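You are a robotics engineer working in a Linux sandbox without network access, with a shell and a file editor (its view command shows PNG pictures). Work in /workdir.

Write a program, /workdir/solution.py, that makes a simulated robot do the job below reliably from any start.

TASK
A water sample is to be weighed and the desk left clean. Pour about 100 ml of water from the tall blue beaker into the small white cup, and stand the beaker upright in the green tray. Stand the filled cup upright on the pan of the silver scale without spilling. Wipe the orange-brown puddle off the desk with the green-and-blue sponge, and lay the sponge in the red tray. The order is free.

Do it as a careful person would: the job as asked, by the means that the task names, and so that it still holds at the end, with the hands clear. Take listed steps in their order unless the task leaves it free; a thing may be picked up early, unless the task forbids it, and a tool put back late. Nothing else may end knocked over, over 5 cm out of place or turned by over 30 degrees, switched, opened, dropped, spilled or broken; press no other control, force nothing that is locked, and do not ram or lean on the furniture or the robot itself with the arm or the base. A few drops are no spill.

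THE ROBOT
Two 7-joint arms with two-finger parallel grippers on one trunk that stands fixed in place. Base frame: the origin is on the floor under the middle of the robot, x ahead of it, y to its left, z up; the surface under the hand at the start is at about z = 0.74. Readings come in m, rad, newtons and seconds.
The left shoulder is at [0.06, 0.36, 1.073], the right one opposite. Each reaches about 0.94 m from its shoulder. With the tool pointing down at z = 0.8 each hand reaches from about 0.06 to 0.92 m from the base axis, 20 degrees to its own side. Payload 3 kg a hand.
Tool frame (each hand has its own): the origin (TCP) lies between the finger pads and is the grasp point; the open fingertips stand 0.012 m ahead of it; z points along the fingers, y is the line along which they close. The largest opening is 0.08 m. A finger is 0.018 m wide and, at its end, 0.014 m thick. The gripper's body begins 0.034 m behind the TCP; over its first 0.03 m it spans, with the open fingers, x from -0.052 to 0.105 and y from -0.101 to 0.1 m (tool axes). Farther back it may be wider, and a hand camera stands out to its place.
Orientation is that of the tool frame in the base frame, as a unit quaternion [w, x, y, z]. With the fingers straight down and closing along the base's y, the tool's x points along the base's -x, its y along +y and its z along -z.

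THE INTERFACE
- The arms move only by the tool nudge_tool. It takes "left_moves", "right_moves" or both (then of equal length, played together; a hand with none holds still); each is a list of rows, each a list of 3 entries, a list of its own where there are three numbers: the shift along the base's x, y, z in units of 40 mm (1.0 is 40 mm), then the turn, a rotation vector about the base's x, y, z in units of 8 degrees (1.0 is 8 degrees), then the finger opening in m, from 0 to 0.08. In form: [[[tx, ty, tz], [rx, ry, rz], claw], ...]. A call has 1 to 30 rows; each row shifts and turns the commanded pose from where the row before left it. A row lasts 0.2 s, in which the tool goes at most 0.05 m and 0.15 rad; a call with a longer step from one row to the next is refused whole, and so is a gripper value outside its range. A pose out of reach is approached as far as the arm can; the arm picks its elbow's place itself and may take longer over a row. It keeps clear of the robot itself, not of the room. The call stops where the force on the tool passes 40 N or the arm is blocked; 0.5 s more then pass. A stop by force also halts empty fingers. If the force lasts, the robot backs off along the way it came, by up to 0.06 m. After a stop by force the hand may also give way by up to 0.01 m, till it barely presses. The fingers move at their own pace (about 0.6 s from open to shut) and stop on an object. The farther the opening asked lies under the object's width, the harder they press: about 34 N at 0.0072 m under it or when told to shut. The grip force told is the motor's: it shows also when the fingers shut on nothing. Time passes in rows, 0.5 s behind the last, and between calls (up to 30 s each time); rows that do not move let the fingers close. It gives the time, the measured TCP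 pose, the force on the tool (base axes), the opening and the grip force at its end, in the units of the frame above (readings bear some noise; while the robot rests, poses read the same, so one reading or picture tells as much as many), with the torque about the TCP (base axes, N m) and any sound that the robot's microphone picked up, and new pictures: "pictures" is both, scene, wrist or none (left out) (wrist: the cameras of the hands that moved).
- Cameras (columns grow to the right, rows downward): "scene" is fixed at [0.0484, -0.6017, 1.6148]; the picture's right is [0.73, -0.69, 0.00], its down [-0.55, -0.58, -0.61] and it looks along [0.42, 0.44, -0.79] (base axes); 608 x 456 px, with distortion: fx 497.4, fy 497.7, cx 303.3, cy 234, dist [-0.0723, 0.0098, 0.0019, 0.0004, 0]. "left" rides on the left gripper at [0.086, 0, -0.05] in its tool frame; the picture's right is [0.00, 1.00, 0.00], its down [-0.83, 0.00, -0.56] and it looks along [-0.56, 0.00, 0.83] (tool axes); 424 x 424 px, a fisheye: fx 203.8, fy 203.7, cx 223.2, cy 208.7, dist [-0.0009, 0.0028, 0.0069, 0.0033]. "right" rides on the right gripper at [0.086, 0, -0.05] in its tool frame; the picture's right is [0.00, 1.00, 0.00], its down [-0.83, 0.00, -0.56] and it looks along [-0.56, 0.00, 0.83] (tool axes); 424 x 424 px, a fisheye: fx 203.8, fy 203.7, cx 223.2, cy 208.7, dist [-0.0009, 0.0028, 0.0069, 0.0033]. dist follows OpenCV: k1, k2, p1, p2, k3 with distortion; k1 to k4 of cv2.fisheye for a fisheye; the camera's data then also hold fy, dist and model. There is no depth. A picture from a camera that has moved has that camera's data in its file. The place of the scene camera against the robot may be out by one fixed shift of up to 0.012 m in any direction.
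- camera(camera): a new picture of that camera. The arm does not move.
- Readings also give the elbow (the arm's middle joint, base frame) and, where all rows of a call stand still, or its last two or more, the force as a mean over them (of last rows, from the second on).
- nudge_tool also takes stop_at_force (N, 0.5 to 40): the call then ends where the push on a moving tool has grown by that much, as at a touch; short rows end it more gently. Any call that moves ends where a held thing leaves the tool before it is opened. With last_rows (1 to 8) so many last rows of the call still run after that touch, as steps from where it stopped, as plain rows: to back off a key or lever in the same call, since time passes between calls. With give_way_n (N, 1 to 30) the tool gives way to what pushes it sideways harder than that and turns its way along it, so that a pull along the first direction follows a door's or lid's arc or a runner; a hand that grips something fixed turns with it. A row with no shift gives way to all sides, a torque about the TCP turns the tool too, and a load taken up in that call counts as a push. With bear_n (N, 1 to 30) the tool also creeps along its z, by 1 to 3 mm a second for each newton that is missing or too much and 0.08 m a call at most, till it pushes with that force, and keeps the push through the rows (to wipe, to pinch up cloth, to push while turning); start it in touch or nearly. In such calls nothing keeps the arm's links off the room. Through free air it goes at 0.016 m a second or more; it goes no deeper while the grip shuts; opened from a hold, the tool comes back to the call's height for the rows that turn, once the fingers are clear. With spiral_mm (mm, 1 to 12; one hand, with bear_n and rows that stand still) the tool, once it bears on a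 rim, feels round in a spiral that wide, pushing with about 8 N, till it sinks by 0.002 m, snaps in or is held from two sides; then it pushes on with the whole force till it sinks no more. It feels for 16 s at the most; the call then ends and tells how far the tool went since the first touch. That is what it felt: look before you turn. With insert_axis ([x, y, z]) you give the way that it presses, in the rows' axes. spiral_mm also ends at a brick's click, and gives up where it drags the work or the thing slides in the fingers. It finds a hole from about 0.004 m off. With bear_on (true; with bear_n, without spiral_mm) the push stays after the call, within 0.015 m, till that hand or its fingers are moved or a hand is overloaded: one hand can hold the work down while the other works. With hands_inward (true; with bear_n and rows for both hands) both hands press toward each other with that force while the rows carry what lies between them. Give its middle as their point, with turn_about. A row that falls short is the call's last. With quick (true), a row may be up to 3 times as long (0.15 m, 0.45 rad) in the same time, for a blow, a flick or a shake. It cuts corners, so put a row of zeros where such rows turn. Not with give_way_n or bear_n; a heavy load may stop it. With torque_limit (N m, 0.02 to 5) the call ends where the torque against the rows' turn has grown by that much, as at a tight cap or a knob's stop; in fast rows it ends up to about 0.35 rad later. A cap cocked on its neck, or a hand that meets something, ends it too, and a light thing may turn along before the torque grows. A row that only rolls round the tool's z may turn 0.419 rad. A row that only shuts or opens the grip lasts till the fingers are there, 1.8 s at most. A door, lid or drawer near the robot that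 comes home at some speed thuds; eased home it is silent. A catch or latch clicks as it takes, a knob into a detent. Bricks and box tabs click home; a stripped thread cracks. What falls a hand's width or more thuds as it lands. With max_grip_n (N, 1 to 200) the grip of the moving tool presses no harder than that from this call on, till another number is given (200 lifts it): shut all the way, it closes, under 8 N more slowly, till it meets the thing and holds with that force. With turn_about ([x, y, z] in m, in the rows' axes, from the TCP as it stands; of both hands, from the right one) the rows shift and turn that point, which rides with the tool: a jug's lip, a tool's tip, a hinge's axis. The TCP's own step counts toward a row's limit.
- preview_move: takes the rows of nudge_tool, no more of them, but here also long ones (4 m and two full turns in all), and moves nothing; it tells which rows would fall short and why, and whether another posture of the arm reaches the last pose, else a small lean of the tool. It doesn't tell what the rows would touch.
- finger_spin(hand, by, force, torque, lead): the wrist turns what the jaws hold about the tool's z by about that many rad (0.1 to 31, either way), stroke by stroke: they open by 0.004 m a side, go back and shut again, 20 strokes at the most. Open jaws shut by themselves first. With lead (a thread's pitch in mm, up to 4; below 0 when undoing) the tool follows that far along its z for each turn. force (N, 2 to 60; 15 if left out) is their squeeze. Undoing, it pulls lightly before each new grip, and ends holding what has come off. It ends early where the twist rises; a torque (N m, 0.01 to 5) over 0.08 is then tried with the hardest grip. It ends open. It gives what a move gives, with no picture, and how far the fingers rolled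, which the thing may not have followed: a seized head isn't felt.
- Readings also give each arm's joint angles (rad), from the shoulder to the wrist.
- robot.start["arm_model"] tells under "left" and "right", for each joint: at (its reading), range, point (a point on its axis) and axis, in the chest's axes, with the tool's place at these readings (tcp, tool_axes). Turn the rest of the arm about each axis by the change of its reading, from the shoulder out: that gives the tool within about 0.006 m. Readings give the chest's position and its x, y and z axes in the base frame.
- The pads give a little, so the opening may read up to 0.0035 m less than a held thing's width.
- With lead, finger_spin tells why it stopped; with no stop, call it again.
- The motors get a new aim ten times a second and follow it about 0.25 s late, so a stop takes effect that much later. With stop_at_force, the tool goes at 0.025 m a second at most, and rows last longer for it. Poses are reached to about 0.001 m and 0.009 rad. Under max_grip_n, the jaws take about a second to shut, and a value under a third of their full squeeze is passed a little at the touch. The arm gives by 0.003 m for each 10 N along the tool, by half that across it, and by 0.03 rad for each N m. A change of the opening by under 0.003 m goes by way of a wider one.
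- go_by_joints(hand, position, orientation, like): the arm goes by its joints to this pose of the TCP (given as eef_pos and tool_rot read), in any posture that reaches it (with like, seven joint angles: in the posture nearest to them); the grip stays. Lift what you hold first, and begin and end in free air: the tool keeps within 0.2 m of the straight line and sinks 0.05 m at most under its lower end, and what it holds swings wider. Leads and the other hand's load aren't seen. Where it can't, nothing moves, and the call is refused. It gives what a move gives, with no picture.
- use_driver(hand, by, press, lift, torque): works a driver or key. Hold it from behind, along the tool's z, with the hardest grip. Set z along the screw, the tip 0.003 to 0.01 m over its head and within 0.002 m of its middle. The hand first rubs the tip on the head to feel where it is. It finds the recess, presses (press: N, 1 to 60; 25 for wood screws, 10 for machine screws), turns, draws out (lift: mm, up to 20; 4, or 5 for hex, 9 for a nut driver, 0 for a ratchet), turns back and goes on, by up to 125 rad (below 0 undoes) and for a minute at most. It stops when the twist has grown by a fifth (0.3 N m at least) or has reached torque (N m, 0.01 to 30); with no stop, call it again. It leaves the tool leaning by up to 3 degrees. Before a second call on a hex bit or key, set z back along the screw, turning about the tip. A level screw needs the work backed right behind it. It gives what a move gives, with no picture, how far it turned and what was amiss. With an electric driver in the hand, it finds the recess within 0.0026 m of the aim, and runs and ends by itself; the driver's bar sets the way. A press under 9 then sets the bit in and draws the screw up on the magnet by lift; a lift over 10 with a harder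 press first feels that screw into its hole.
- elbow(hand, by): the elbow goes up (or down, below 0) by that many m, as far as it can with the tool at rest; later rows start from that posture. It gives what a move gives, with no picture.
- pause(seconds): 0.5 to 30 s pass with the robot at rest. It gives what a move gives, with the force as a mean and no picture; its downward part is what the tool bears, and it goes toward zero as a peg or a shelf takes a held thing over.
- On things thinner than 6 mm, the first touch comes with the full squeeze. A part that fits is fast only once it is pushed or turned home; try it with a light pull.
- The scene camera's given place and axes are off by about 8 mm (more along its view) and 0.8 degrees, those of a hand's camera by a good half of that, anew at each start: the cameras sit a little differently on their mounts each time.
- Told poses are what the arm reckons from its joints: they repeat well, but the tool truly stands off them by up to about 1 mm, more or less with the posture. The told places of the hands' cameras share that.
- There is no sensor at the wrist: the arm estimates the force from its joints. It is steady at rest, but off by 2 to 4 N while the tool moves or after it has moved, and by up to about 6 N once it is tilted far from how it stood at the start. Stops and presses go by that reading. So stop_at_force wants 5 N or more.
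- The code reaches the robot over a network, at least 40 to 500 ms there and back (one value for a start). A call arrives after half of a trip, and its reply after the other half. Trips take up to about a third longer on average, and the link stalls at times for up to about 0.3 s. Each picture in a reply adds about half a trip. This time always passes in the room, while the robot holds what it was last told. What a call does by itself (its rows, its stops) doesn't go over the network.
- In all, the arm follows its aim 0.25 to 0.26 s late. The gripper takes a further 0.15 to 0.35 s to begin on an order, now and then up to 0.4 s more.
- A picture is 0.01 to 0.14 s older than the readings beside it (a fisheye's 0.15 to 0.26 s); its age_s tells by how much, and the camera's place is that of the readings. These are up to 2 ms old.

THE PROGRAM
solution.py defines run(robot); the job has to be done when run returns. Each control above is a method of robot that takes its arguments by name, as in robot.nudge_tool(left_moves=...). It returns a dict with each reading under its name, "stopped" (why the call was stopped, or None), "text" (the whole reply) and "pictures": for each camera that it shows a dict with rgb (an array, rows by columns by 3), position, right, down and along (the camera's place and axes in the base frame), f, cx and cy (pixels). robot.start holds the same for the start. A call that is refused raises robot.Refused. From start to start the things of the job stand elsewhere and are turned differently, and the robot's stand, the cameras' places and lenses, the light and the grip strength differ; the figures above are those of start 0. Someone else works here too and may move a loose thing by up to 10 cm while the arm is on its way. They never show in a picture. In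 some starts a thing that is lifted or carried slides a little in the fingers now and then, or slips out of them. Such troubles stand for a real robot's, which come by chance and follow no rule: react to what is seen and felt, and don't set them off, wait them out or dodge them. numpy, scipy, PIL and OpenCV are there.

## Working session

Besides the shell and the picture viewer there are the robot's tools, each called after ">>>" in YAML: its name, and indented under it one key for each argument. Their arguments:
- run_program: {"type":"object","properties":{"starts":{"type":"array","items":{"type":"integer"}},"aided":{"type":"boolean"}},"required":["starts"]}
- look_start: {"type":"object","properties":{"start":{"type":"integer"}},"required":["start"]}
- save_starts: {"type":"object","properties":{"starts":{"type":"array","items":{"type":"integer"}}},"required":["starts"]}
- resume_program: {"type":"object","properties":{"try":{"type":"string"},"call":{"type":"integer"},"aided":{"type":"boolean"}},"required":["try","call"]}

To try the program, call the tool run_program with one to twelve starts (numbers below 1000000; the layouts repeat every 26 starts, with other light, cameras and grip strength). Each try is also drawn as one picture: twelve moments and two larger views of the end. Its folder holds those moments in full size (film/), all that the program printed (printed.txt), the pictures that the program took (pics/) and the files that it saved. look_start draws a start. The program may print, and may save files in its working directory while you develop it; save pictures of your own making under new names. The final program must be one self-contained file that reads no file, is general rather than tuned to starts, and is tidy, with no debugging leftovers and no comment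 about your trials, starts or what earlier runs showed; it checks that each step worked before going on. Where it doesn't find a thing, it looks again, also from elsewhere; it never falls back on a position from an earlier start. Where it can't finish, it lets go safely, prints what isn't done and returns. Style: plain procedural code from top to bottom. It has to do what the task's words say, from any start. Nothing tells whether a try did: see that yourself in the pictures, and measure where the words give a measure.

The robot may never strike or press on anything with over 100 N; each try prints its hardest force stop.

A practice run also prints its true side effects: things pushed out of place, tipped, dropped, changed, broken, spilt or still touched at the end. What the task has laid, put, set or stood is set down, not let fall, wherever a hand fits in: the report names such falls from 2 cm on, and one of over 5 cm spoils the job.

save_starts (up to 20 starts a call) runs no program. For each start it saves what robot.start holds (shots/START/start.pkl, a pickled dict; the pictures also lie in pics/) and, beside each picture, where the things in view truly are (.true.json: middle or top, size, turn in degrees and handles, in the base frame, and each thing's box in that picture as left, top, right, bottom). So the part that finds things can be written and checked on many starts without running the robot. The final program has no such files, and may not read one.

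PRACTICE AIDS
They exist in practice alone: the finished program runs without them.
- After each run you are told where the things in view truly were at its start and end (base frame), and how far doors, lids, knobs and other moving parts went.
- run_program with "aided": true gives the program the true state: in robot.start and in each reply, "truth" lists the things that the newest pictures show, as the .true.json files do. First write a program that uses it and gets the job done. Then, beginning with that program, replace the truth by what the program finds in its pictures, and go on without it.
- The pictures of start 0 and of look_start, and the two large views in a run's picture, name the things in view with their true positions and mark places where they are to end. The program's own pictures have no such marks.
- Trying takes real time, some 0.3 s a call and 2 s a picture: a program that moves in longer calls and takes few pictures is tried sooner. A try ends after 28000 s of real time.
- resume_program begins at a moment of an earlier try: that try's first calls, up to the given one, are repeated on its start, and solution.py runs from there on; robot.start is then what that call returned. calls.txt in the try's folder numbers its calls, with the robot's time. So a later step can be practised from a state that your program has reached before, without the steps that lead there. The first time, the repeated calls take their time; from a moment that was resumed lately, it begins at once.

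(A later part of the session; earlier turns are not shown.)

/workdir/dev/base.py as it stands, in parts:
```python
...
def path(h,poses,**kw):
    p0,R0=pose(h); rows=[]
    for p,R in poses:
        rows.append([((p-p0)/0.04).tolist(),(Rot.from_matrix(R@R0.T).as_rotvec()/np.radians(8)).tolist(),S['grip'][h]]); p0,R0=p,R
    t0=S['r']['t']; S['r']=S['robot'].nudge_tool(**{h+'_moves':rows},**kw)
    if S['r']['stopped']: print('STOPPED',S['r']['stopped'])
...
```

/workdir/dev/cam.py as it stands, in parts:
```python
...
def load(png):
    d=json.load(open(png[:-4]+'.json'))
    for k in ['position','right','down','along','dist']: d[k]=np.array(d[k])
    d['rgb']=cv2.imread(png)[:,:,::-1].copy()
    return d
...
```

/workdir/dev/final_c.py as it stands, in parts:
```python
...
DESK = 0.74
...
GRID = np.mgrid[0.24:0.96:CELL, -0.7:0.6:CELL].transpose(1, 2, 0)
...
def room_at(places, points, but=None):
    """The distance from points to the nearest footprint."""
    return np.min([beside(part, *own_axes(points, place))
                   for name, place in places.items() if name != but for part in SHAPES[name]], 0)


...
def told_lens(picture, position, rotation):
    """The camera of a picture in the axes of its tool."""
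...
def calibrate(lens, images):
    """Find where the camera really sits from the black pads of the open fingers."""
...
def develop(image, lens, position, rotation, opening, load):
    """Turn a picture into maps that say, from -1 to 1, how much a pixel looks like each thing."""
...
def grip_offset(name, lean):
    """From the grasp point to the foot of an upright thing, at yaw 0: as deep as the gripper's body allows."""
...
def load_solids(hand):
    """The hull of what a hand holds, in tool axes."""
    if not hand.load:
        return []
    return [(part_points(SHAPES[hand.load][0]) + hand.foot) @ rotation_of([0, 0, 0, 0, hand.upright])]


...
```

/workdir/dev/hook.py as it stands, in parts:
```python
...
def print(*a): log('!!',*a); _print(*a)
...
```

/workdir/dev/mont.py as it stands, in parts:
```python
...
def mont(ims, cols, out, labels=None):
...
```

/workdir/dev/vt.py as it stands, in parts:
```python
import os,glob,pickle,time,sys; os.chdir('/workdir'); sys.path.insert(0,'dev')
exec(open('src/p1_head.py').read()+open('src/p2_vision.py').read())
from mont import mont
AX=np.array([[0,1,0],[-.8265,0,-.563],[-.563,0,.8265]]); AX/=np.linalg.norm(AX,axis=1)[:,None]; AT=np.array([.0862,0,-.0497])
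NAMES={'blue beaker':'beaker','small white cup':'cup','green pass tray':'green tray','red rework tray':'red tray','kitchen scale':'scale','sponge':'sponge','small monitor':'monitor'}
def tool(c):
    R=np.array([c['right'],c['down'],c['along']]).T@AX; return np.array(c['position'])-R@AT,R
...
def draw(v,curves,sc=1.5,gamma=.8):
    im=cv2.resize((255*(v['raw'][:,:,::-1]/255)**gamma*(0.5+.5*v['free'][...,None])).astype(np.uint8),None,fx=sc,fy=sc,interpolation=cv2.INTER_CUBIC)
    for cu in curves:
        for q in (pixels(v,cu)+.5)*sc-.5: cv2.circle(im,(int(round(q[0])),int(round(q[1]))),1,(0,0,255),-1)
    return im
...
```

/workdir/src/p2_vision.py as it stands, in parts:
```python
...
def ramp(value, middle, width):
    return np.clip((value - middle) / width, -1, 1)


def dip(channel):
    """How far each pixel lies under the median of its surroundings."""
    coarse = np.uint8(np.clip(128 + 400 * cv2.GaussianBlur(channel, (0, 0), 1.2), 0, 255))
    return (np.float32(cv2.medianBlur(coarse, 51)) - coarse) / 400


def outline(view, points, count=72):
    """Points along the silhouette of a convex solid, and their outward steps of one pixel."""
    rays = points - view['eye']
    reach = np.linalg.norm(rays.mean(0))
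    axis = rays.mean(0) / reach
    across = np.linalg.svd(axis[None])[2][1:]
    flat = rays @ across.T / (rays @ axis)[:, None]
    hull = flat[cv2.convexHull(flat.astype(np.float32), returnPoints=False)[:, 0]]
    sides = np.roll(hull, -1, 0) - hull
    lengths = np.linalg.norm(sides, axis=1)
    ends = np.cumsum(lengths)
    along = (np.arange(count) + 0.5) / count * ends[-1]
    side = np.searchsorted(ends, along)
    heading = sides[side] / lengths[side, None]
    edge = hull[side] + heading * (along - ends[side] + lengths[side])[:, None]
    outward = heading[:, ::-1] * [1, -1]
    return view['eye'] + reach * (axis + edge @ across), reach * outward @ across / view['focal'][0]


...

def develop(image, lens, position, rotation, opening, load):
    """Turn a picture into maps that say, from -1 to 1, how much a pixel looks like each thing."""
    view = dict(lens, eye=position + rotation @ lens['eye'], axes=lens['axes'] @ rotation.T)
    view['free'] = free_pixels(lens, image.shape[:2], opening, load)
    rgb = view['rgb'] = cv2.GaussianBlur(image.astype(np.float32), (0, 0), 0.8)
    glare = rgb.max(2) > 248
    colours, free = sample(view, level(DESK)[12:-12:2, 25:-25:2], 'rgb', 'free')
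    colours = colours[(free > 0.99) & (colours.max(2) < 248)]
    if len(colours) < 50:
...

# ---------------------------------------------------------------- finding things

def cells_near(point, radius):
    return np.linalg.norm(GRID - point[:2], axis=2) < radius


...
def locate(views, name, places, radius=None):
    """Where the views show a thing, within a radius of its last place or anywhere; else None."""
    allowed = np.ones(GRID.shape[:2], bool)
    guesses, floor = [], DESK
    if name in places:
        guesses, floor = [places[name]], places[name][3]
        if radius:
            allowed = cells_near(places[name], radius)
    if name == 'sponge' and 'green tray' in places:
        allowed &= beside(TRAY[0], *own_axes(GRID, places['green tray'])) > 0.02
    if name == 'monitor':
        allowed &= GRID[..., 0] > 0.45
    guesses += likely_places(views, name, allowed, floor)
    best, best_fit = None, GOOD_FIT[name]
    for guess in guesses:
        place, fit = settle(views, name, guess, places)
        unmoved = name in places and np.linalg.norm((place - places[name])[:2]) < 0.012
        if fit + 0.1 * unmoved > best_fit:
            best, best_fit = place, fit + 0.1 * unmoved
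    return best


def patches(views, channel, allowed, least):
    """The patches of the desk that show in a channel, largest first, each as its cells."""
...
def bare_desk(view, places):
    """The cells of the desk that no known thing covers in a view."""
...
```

>>> run_program:
  starts: [348,349,350,351,352,353,354,355,356,357,358,359]

```text
start 348: the program ran to its end; ended at 224 s after 149 calls; force stops 0; side effects: none; picture: runs/055_start348/film.png
truly, at the start (base frame, m): blue beaker middle [0.558, -0.372, 0.8], turned -62.0 degrees; small white cup middle [0.594, -0.203, 0.779], turned 116.0 degrees; green pass tray middle [0.364, -0.431, 0.752], turned 74.0 degrees; kitchen scale pan top [0.652, 0.22, 0.758], turned -90.0 degrees; sponge middle [0.485, -0.053, 0.756]; red rework tray middle [0.703, 0.03, 0.752], turned -177.0 degrees; small monitor middle [0.744, -0.354, 0.932], turned 90.0 degrees; kitchen scale tare button middle [0.548, 0.165, 0.759], slid to -0.0 (shut 0.0, open 0.002); kitchen scale middle [0.634, 0.22, 0.749], turned -90.0 degrees; wire spool middle [0.883, -0.004, 0.755], turned 90.0 degrees
truly, at the end (base frame, m): blue beaker middle [0.367, -0.431, 0.804], turned -121.0 degrees; small white cup middle [0.649, 0.221, 0.797], turned 117.0 degrees; green pass tray middle [0.364, -0.431, 0.752], turned 74.0 degrees; kitchen scale pan top [0.652, 0.22, 0.758], turned -90.0 degrees; sponge middle [0.689, 0.028, 0.76]; red rework tray middle [0.703, 0.031, 0.752], turned -177.0 degrees; small monitor middle [0.744, -0.354, 0.932], turned 90.0 degrees
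truly, parts that move: kitchen scale tare button slides from 0 (shut) to 2 (open) mm: -0 at the start, -0 to -0 on the way, -0 at the end
Done.

start 349: the program ran to its end; ended at 262 s after 148 calls; force stops 0; side effects: none; picture: runs/055_start349/film.png
truly, at the start (base frame, m): blue beaker middle [0.474, -0.005, 0.8], turned -71.0 degrees; small white cup middle [0.476, -0.108, 0.779], turned -26.0 degrees; green pass tray middle [0.32, -0.498, 0.752], turned -22.0 degrees; kitchen scale pan top [0.568, 0.208, 0.758], turned -90.0 degrees; sponge middle [0.355, 0.154, 0.756]; red rework tray middle [0.643, 0.026, 0.752], turned -3.0 degrees; small monitor middle [0.659, -0.366, 0.932], turned 90.0 degrees; kitchen scale tare button middle [0.464, 0.153, 0.759], slid to -0.0 (shut 0.0, open 0.002); kitchen scale middle [0.55, 0.208, 0.749], turned -90.0 degrees
truly, at the end (base frame, m): blue beaker middle [0.32, -0.497, 0.804], turned -95.0 degrees; small white cup middle [0.566, 0.207, 0.797], turned -25.0 degrees; green pass tray middle [0.32, -0.498, 0.752], turned -22.0 degrees; kitchen scale pan top [0.568, 0.208, 0.758], turned -90.0 degrees; sponge middle [0.612, 0.026, 0.76]; red rework tray middle [0.643, 0.026, 0.752], turned -3.0 degrees; small monitor middle [0.659, -0.366, 0.932], turned 90.0 degrees
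truly, parts that move: kitchen scale tare button slides from 0 (shut) to 2 (open) mm: -0 at the start, -0 to -0 on the way, -0 at the end
Done.

start 350: the program ran to its end; ended at 268 s after 161 calls; force stops 0; side effects: none; picture: runs/055_start350/film.png
truly, at the start (base frame, m): blue beaker middle [0.663, -0.148, 0.8], turned -168.0 degrees; small white cup middle [0.55, 0.177, 0.779], turned 166.0 degrees; green pass tray middle [0.387, -0.455, 0.752], turned 125.0 degrees; kitchen scale pan top [0.759, 0.22, 0.758], turned -90.0 degrees; sponge middle [0.398, 0.237, 0.756]; red rework tray middle [0.841, -0.01, 0.752], turned 90.0 degrees; small monitor middle [0.85, -0.354, 0.932], turned 90.0 degrees; kitchen scale tare button middle [0.655, 0.165, 0.759], slid to -0.0 (shut 0.0, open 0.002); kitchen scale middle [0.741, 0.22, 0.749], turned -90.0 degrees
truly, at the end (base frame, m): blue beaker middle [0.388, -0.456, 0.804], turned -157.0 degrees; small white cup middle [0.759, 0.22, 0.797], turned 160.0 degrees; green pass tray middle [0.387, -0.455, 0.752], turned 125.0 degrees; kitchen scale pan top [0.759, 0.22, 0.758], turned -90.0 degrees; sponge middle [0.839, 0.025, 0.76]; red rework tray middle [0.841, -0.01, 0.752], turned 90.0 degrees
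truly, parts that move: kitchen scale tare button slides from 0 (shut) to 2 (open) mm: -0 at the start, -0 to -0 on the way, -0 at the end
Done.

start 351: the program ran to its end; ended at 267 s after 149 calls; force stops 0; side effects: none; picture: runs/055_start351/film.png
truly, at the start (base frame, m): blue beaker middle [0.358, -0.088, 0.8], turned -91.0 degrees; small white cup middle [0.58, 0.091, 0.779], turned 100.0 degrees; green pass tray middle [0.463, -0.455, 0.752], turned -106.0 degrees; kitchen scale pan top [0.673, 0.27, 0.758], turned -90.0 degrees; sponge middle [0.422, 0.36, 0.756]; red rework tray middle [0.755, 0.04, 0.752], turned 90.0 degrees; kitchen scale tare button middle [0.569, 0.215, 0.759], slid to -0.0 (shut 0.0, open 0.002); small monitor middle [0.764, -0.304, 0.932], turned 90.0 degrees; kitchen scale middle [0.655, 0.27, 0.749], turned -90.0 degrees
truly, at the end (base frame, m): blue beaker middle [0.462, -0.456, 0.804], turned -13.0 degrees; small white cup middle [0.67, 0.271, 0.797], turned 104.0 degrees; green pass tray middle [0.463, -0.455, 0.752], turned -106.0 degrees; kitchen scale pan top [0.673, 0.27, 0.758], turned -90.0 degrees; sponge middle [0.757, 0.072, 0.76]; red rework tray middle [0.755, 0.04, 0.752], turned 90.0 degrees
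truly, parts that move: kitchen scale tare button slides from 0 (shut) to 2 (open) mm: -0 at the start, -0 to -0 on the way, -0 at the end
Done.

start 352: the program ran to its end; ended at 223 s after 148 calls; force stops 0; side effects: none; picture: runs/055_start352/film.png
truly, at the start (base frame, m): blue beaker middle [0.582, -0.311, 0.8], turned -106.0 degrees; small white cup middle [0.484, -0.043, 0.779], turned -165.0 degrees; green pass tray middle [0.357, -0.378, 0.752], turned -19.0 degrees; kitchen scale pan top [0.685, 0.22, 0.758], turned -90.0 degrees; sponge middle [0.426, 0.255, 0.756]; red rework tray middle [0.767, -0.01, 0.752], turned 90.0 degrees; small monitor middle [0.776, -0.354, 0.932], turned 90.0 degrees; kitchen scale tare button middle [0.581, 0.165, 0.759], slid to -0.0 (shut 0.0, open 0.002); kitchen scale middle [0.667, 0.22, 0.749], turned -90.0 degrees; guide rail middle [0.894, -0.149, 0.751], turned 98.0 degrees
truly, at the end (base frame, m): blue beaker middle [0.359, -0.381, 0.804], turned -130.0 degrees; small white cup middle [0.683, 0.219, 0.797], turned -164.0 degrees; green pass tray middle [0.357, -0.378, 0.752], turned -19.0 degrees; kitchen scale pan top [0.685, 0.22, 0.758], turned -90.0 degrees; sponge middle [0.768, 0.021, 0.76]; red rework tray middle [0.767, -0.01, 0.752], turned 90.0 degrees
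truly, parts that move: kitchen scale tare button slides from 0 (shut) to 2 (open) mm: -0 at the start, -0 to -0 on the way, -0 at the end
Done.

start 353: the program ran to its end; ended at 238 s after 147 calls; force stops 0; side effects: none; picture: runs/055_start353/film.png
truly, at the start (base frame, m): blue beaker middle [0.566, -0.192, 0.8], turned 90.0 degrees; small white cup middle [0.517, -0.063, 0.779], turned -131.0 degrees; green pass tray middle [0.514, -0.337, 0.752], turned 14.0 degrees; kitchen scale pan top [0.65, 0.22, 0.758], turned -90.0 degrees; sponge middle [0.414, 0.247, 0.756]; red rework tray middle [0.732, -0.01, 0.752], turned 90.0 degrees; small monitor middle [0.741, -0.354, 0.932], turned 90.0 degrees; kitchen scale tare button middle [0.546, 0.165, 0.759], slid to -0.0 (shut 0.0, open 0.002); kitchen scale middle [0.632, 0.22, 0.749], turned -90.0 degrees
truly, at the end (base frame, m): blue beaker middle [0.513, -0.338, 0.804], turned 149.0 degrees; small white cup middle [0.648, 0.219, 0.797], turned -131.0 degrees; green pass tray middle [0.514, -0.337, 0.752], turned 14.0 degrees; kitchen scale pan top [0.65, 0.22, 0.758], turned -90.0 degrees; sponge middle [0.731, 0.022, 0.76]; red rework tray middle [0.732, -0.01, 0.752], turned 90.0 degrees; small monitor middle [0.741, -0.354, 0.932], turned 90.0 degrees
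truly, parts that move: kitchen scale tare button slides from 0 (shut) to 2 (open) mm: -0 at the start, -0 to -0 on the way, -0 at the end
Done.

start 354: the program ran to its end; ended at 363 s after 212 calls; force stops 0; side effects: none; picture: runs/055_start354/film.png
truly, at the start (base frame, m): blue beaker middle [0.621, -0.288, 0.8], turned -106.0 degrees; small white cup middle [0.573, -0.072, 0.779], turned -65.0 degrees; green pass tray middle [0.419, -0.276, 0.752], turned -30.0 degrees; kitchen scale pan top [0.731, 0.27, 0.758], turned -90.0 degrees; sponge middle [0.354, 0.195, 0.756]; red rework tray middle [0.813, 0.04, 0.752], turned 90.0 degrees; kitchen scale tare button middle [0.627, 0.215, 0.759], slid to -0.0 (shut 0.0, open 0.002); kitchen scale middle [0.713, 0.27, 0.749], turned -90.0 degrees; small monitor middle [0.822, -0.304, 0.932], turned 90.0 degrees
truly, at the end (base frame, m): blue beaker middle [0.417, -0.275, 0.804], turned -16.0 degrees; small white cup middle [0.73, 0.27, 0.797], turned -63.0 degrees; green pass tray middle [0.419, -0.276, 0.752], turned -30.0 degrees; kitchen scale pan top [0.731, 0.27, 0.758], turned -90.0 degrees; sponge middle [0.811, 0.071, 0.76]; red rework tray middle [0.813, 0.04, 0.752], turned 90.0 degrees
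truly, parts that move: kitchen scale tare button slides from 0 (shut) to 2 (open) mm: -0 at the start, -0 to -0 on the way, -0 at the end
Trouble: the beaker slid in the right hand
Done.

start 355: the program ran to its end; ended at 235 s after 148 calls; force stops 0; side effects: none; picture: runs/055_start355/film.png
truly, at the start (base frame, m): blue beaker middle [0.523, 0.006, 0.8], turned 177.0 degrees; small white cup middle [0.497, 0.178, 0.779], turned 62.0 degrees; green pass tray middle [0.64, -0.301, 0.752], turned 81.0 degrees; kitchen scale pan top [0.738, 0.27, 0.758], turned -90.0 degrees; sponge middle [0.333, 0.386, 0.756]; red rework tray middle [0.82, 0.04, 0.752], turned 90.0 degrees; small monitor middle [0.83, -0.304, 0.932], turned 90.0 degrees; kitchen scale tare button middle [0.634, 0.215, 0.759], slid to -0.0 (shut 0.0, open 0.002); kitchen scale middle [0.72, 0.27, 0.749], turned -90.0 degrees
truly, at the end (base frame, m): blue beaker middle [0.634, -0.343, 0.804], turned 111.0 degrees; small white cup middle [0.738, 0.27, 0.797], turned 62.0 degrees; green pass tray middle [0.64, -0.301, 0.752], turned 81.0 degrees; kitchen scale pan top [0.738, 0.27, 0.758], turned -90.0 degrees; sponge middle [0.818, 0.074, 0.76]; red rework tray middle [0.82, 0.04, 0.752], turned 90.0 degrees
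truly, parts that move: kitchen scale tare button slides from 0 (shut) to 2 (open) mm: -0 at the start, -0 to -0 on the way, -0 at the end
Done.

start 356: the program ran to its end; ended at 258 s after 151 calls; force stops 0; side effects: none; picture: runs/055_start356/film.png
truly, at the start (base frame, m): blue beaker middle [0.65, -0.362, 0.8], turned -83.0 degrees; small white cup middle [0.511, -0.098, 0.779], turned 64.0 degrees; green pass tray middle [0.35, -0.216, 0.752], turned 94.0 degrees; kitchen scale pan top [0.696, 0.17, 0.758], turned -90.0 degrees; sponge middle [0.355, 0.238, 0.756]; red rework tray middle [0.778, -0.06, 0.752], turned 90.0 degrees; kitchen scale tare button middle [0.592, 0.115, 0.759], slid to -0.0 (shut 0.0, open 0.002); kitchen scale middle [0.678, 0.17, 0.749], turned -90.0 degrees; small monitor middle [0.787, -0.404, 0.932], turned 90.0 degrees
truly, at the end (base frame, m): blue beaker middle [0.349, -0.216, 0.804], turned -117.0 degrees; small white cup middle [0.694, 0.17, 0.797], turned 62.0 degrees; green pass tray middle [0.35, -0.216, 0.752], turned 94.0 degrees; kitchen scale pan top [0.696, 0.17, 0.758], turned -90.0 degrees; sponge middle [0.776, -0.026, 0.76]; red rework tray middle [0.778, -0.06, 0.752], turned 90.0 degrees
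truly, parts that move: kitchen scale tare button slides from 0 (shut) to 2 (open) mm: -0 at the start, -0 to -0 on the way, -0 at the end
Done.

start 357: the program ran to its end; ended at 269 s after 148 calls; force stops 0; side effects: none; picture: runs/055_start357/film.png
truly, at the start (base frame, m): blue beaker middle [0.551, -0.061, 0.8], turned -97.0 degrees; small white cup middle [0.608, 0.067, 0.779], turned 72.0 degrees; green pass tray middle [0.618, -0.412, 0.752], turned 122.0 degrees; kitchen scale pan top [0.738, 0.27, 0.758], turned -90.0 degrees; sponge middle [0.398, 0.21, 0.756]; red rework tray middle [0.783, 0.053, 0.752], turned -171.0 degrees; small monitor middle [0.829, -0.304, 0.932], turned 90.0 degrees; kitchen scale tare button middle [0.634, 0.215, 0.759], slid to -0.0 (shut 0.0, open 0.002); kitchen scale middle [0.72, 0.27, 0.749], turned -90.0 degrees
truly, at the end (base frame, m): blue beaker middle [0.62, -0.41, 0.804], turned 28.0 degrees; small white cup middle [0.737, 0.269, 0.797], turned 78.0 degrees; green pass tray middle [0.618, -0.412, 0.752], turned 122.0 degrees; kitchen scale pan top [0.738, 0.27, 0.758], turned -90.0 degrees; sponge middle [0.753, 0.047, 0.76]; red rework tray middle [0.783, 0.053, 0.752], turned -171.0 degrees
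truly, parts that move: kitchen scale tare button slides from 0 (shut) to 2 (open) mm: -0 at the start, -0 to -0 on the way, -0 at the end
Done.

start 358: the program ran to its end; ended at 251 s after 154 calls; force stops 0; side effects: none; picture: runs/055_start358/film.png
truly, at the start (base frame, m): blue beaker middle [0.688, -0.143, 0.8], turned 113.0 degrees; small white cup middle [0.469, -0.104, 0.779], turned -100.0 degrees; green pass tray middle [0.459, -0.42, 0.752], turned 113.0 degrees; kitchen scale pan top [0.755, 0.22, 0.758], turned -90.0 degrees; sponge middle [0.452, 0.136, 0.756]; red rework tray middle [0.77, 0.005, 0.752], turned -3.0 degrees; kitchen scale tare button middle [0.651, 0.165, 0.759], slid to -0.0 (shut 0.0, open 0.002); kitchen scale middle [0.737, 0.22, 0.749], turned -90.0 degrees; small monitor middle [0.846, -0.354, 0.932], turned 90.0 degrees
truly, at the end (base frame, m): blue beaker middle [0.459, -0.425, 0.804], turned 100.0 degrees; small white cup middle [0.751, 0.22, 0.797], turned -93.0 degrees; green pass tray middle [0.459, -0.42, 0.752], turned 113.0 degrees; kitchen scale pan top [0.755, 0.22, 0.758], turned -90.0 degrees; sponge middle [0.741, 0.006, 0.76]; red rework tray middle [0.77, 0.005, 0.752], turned -3.0 degrees
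truly, parts that move: kitchen scale tare button slides from 0 (shut) to 2 (open) mm: -0 at the start, -0 to -0 on the way, -0 at the end
Done.

start 359: the program ran to its end; ended at 280 s after 154 calls; force stops 0; side effects: none; picture: runs/055_start359/film.png
truly, at the start (base frame, m): blue beaker middle [0.607, -0.266, 0.8], turned 153.0 degrees; small white cup middle [0.515, -0.029, 0.779], turned 112.0 degrees; green pass tray middle [0.402, -0.383, 0.752], turned -79.0 degrees; kitchen scale pan top [0.677, 0.27, 0.758], turned -90.0 degrees; sponge middle [0.319, 0.278, 0.756]; red rework tray middle [0.759, 0.04, 0.752], turned 90.0 degrees; small monitor middle [0.768, -0.304, 0.932], turned 90.0 degrees; kitchen scale tare button middle [0.573, 0.215, 0.759], slid to -0.0 (shut 0.0, open 0.002); kitchen scale middle [0.659, 0.27, 0.749], turned -90.0 degrees
truly, at the end (base frame, m): blue beaker middle [0.403, -0.381, 0.804], turned 109.0 degrees; small white cup middle [0.675, 0.269, 0.797], turned 113.0 degrees; green pass tray middle [0.402, -0.383, 0.752], turned -79.0 degrees; kitchen scale pan top [0.677, 0.27, 0.758], turned -90.0 degrees; sponge middle [0.757, 0.076, 0.76]; red rework tray middle [0.759, 0.04, 0.752], turned 90.0 degrees
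truly, parts that move: kitchen scale tare button slides from 0 (shut) to 2 (open) mm: -0 at the start, -0 to -0 on the way, -0 at the end
Done.
```

```bash
cd /workdir; export PYTHONPATH=dev:$PYTHONPATH; python dev/endcheck.py 055
```

```text
(no output)
```

View /workdir/dev/v.png

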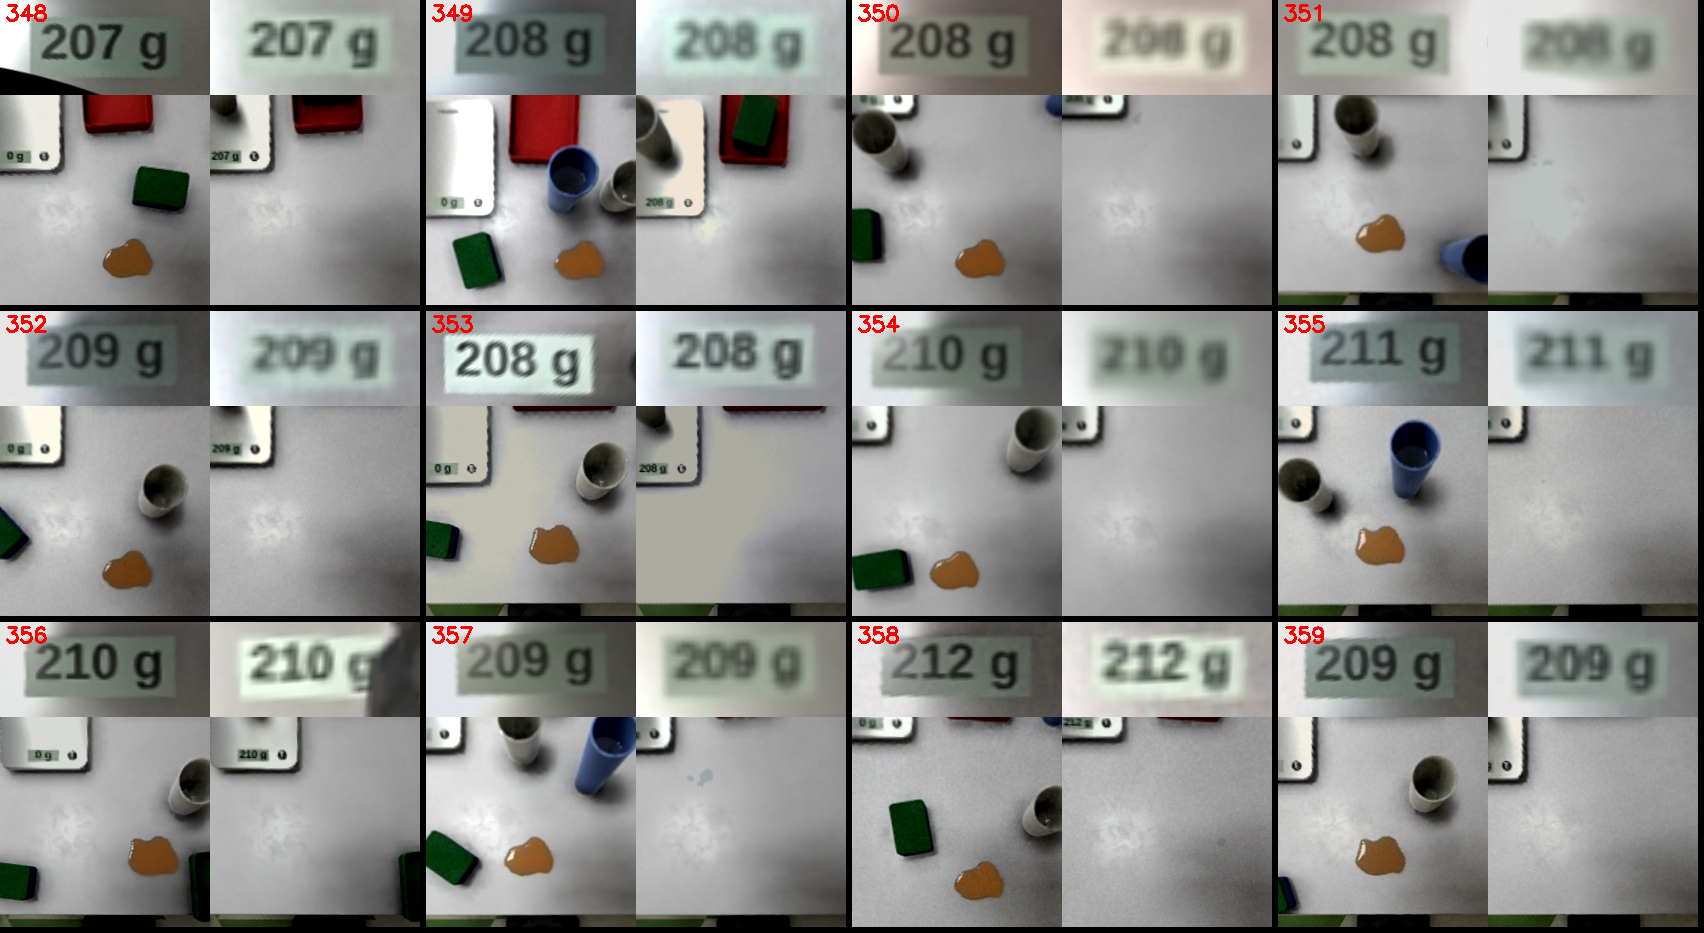

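```bash
cd /workdir; export PYTHONPATH=dev:$PYTHONPATH; cat > /tmp/d.py <<'E'
from vt import *
import json
ims=[];lab=[]
for run in ('055_start357','053_start332','055_start351'):
    F=sorted(glob.glob(f'runs/{run}/pics/*_left.png'))[1:]
    C=[dict(json.load(open(f[:-3]+'json')),rgb=cv2.imread(f)[:,:,::-1]) for f in F]
    lens=calibrate(told_lens(C[0],*tool(C[0])),[c['rgb'] for c in C[:3]])
    c=C[-6]; v=develop(c['rgb'],lens,*tool(c),.025,[])
    ims+=[c['rgb'][:,:,::-1],cv2.cvtColor(np.uint8((v['drops']+1)*127),cv2.COLOR_GRAY2BGR)]; lab+=[run[-3:],'']
mont(ims[::2]+ims[1::2],3,'dev/v.png',lab[::2]+lab[1::2])
E
python /tmp/d.py
```

```text
(no output)
```

View /workdir/dev/v.png

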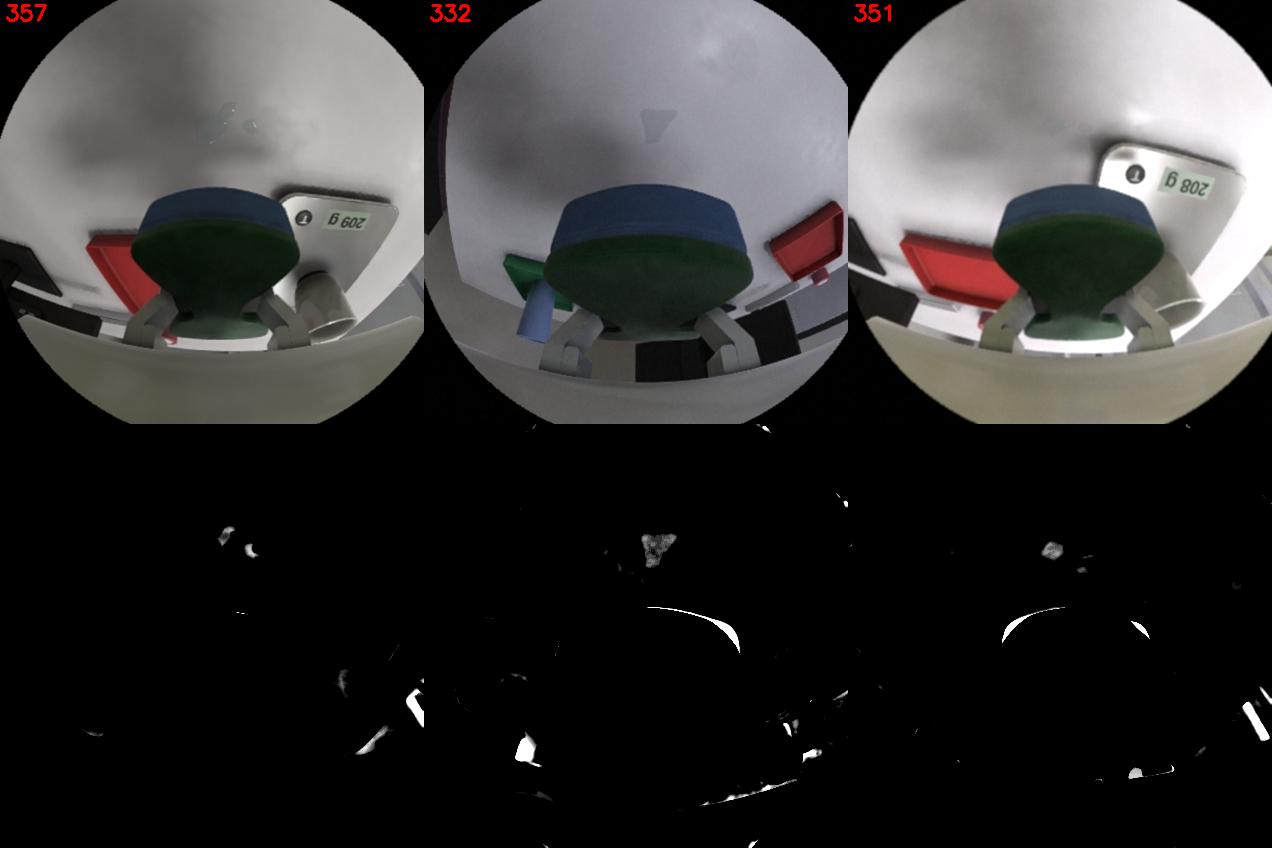

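```bash
cd /workdir; export PYTHONPATH=dev:$PYTHONPATH; cat > /tmp/d.py <<'E'
from vt import *
import json
src=open('src/p2_vision.py').read(); a=src.index('def develop'); b=src.index('# ---------------------------------------------------------------- finding')
exec(src[a:b].replace("    return view","    view['dw'],view['dl']=dip(warm),dip(view['light']+.1)\n    return view"))
V=[]
for run in sorted(os.path.basename(r) for r in glob.glob('runs/05[345]*')):
    F=sorted(glob.glob(f'runs/{run}/pics/*_left.png'))[1:]
    C=[dict(json.load(open(f[:-3]+'json')),rgb=cv2.imread(f)[:,:,::-1]) for f in F]
    lens=calibrate(told_lens(C[0],*tool(C[0])),[c['rgb'] for c in C[:3]])
    last=[develop(c['rgb'],lens,*tool(c),.08,[]) for c in C[-3:]]; pl={}
    for n in ('red tray','scale','cup','green tray','beaker'):
        p=locate(last,n,pl)
        if p is not None: pl[n]=p
    c=C[-6]; p,R=tool(c); lean=np.arctan2(-R[2,0],-R[2,2])
    if p[2]>.86: continue
    h=SimpleNamespace(load='sponge',upright=lean,foot=grip_offset('sponge',lean)); v=dict(develop(c['rgb'],lens,p,R,.025,load_solids(h)),raw=c['rgb'])
    aim=lens['axes'][2]-.45*lens['axes'][1]; ray=R@aim; spot=v['eye']+ray*(DESK-v['eye'][2])/ray[2]
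    V.append((run[-3:],v,cells_near(spot,.13)&bare_desk(v,pl)&(room_at(pl,GRID)>.03)))
for w,l in((.016,.035),(.012,.025),(.010,.02),(.008,.015)):
    out={}
    for n,v,ok in V:
        v['x']=np.minimum(ramp(v['dw'],w,.01),ramp(v['dl'],l,.02)); p=patches([v],'x',ok,4)
        if p: out[n]=p
    print(w,l,len(V),{n:[len(c) for c in p] for n,p in out.items()})
    if w==.010: keep=out
mont([draw(v,[np.c_[c,np.full(len(c),DESK)][::3] for c in keep[n]],1,1)[:240] for n,v,ok in V if n in keep],4,'dev/v.png',list(keep))
E
python /tmp/d.py
```

```text
0.016 0.035 26 {}
0.012 0.025 26 {'344': [4], '351': [10], '354': [4]}
0.01 0.02 26 {'344': [4], '351': [11], '354': [10]}
0.008 0.015 26 {'330': [10], '344': [4], '351': [11], '354': [10], '357': [4], '359': [6]}
```

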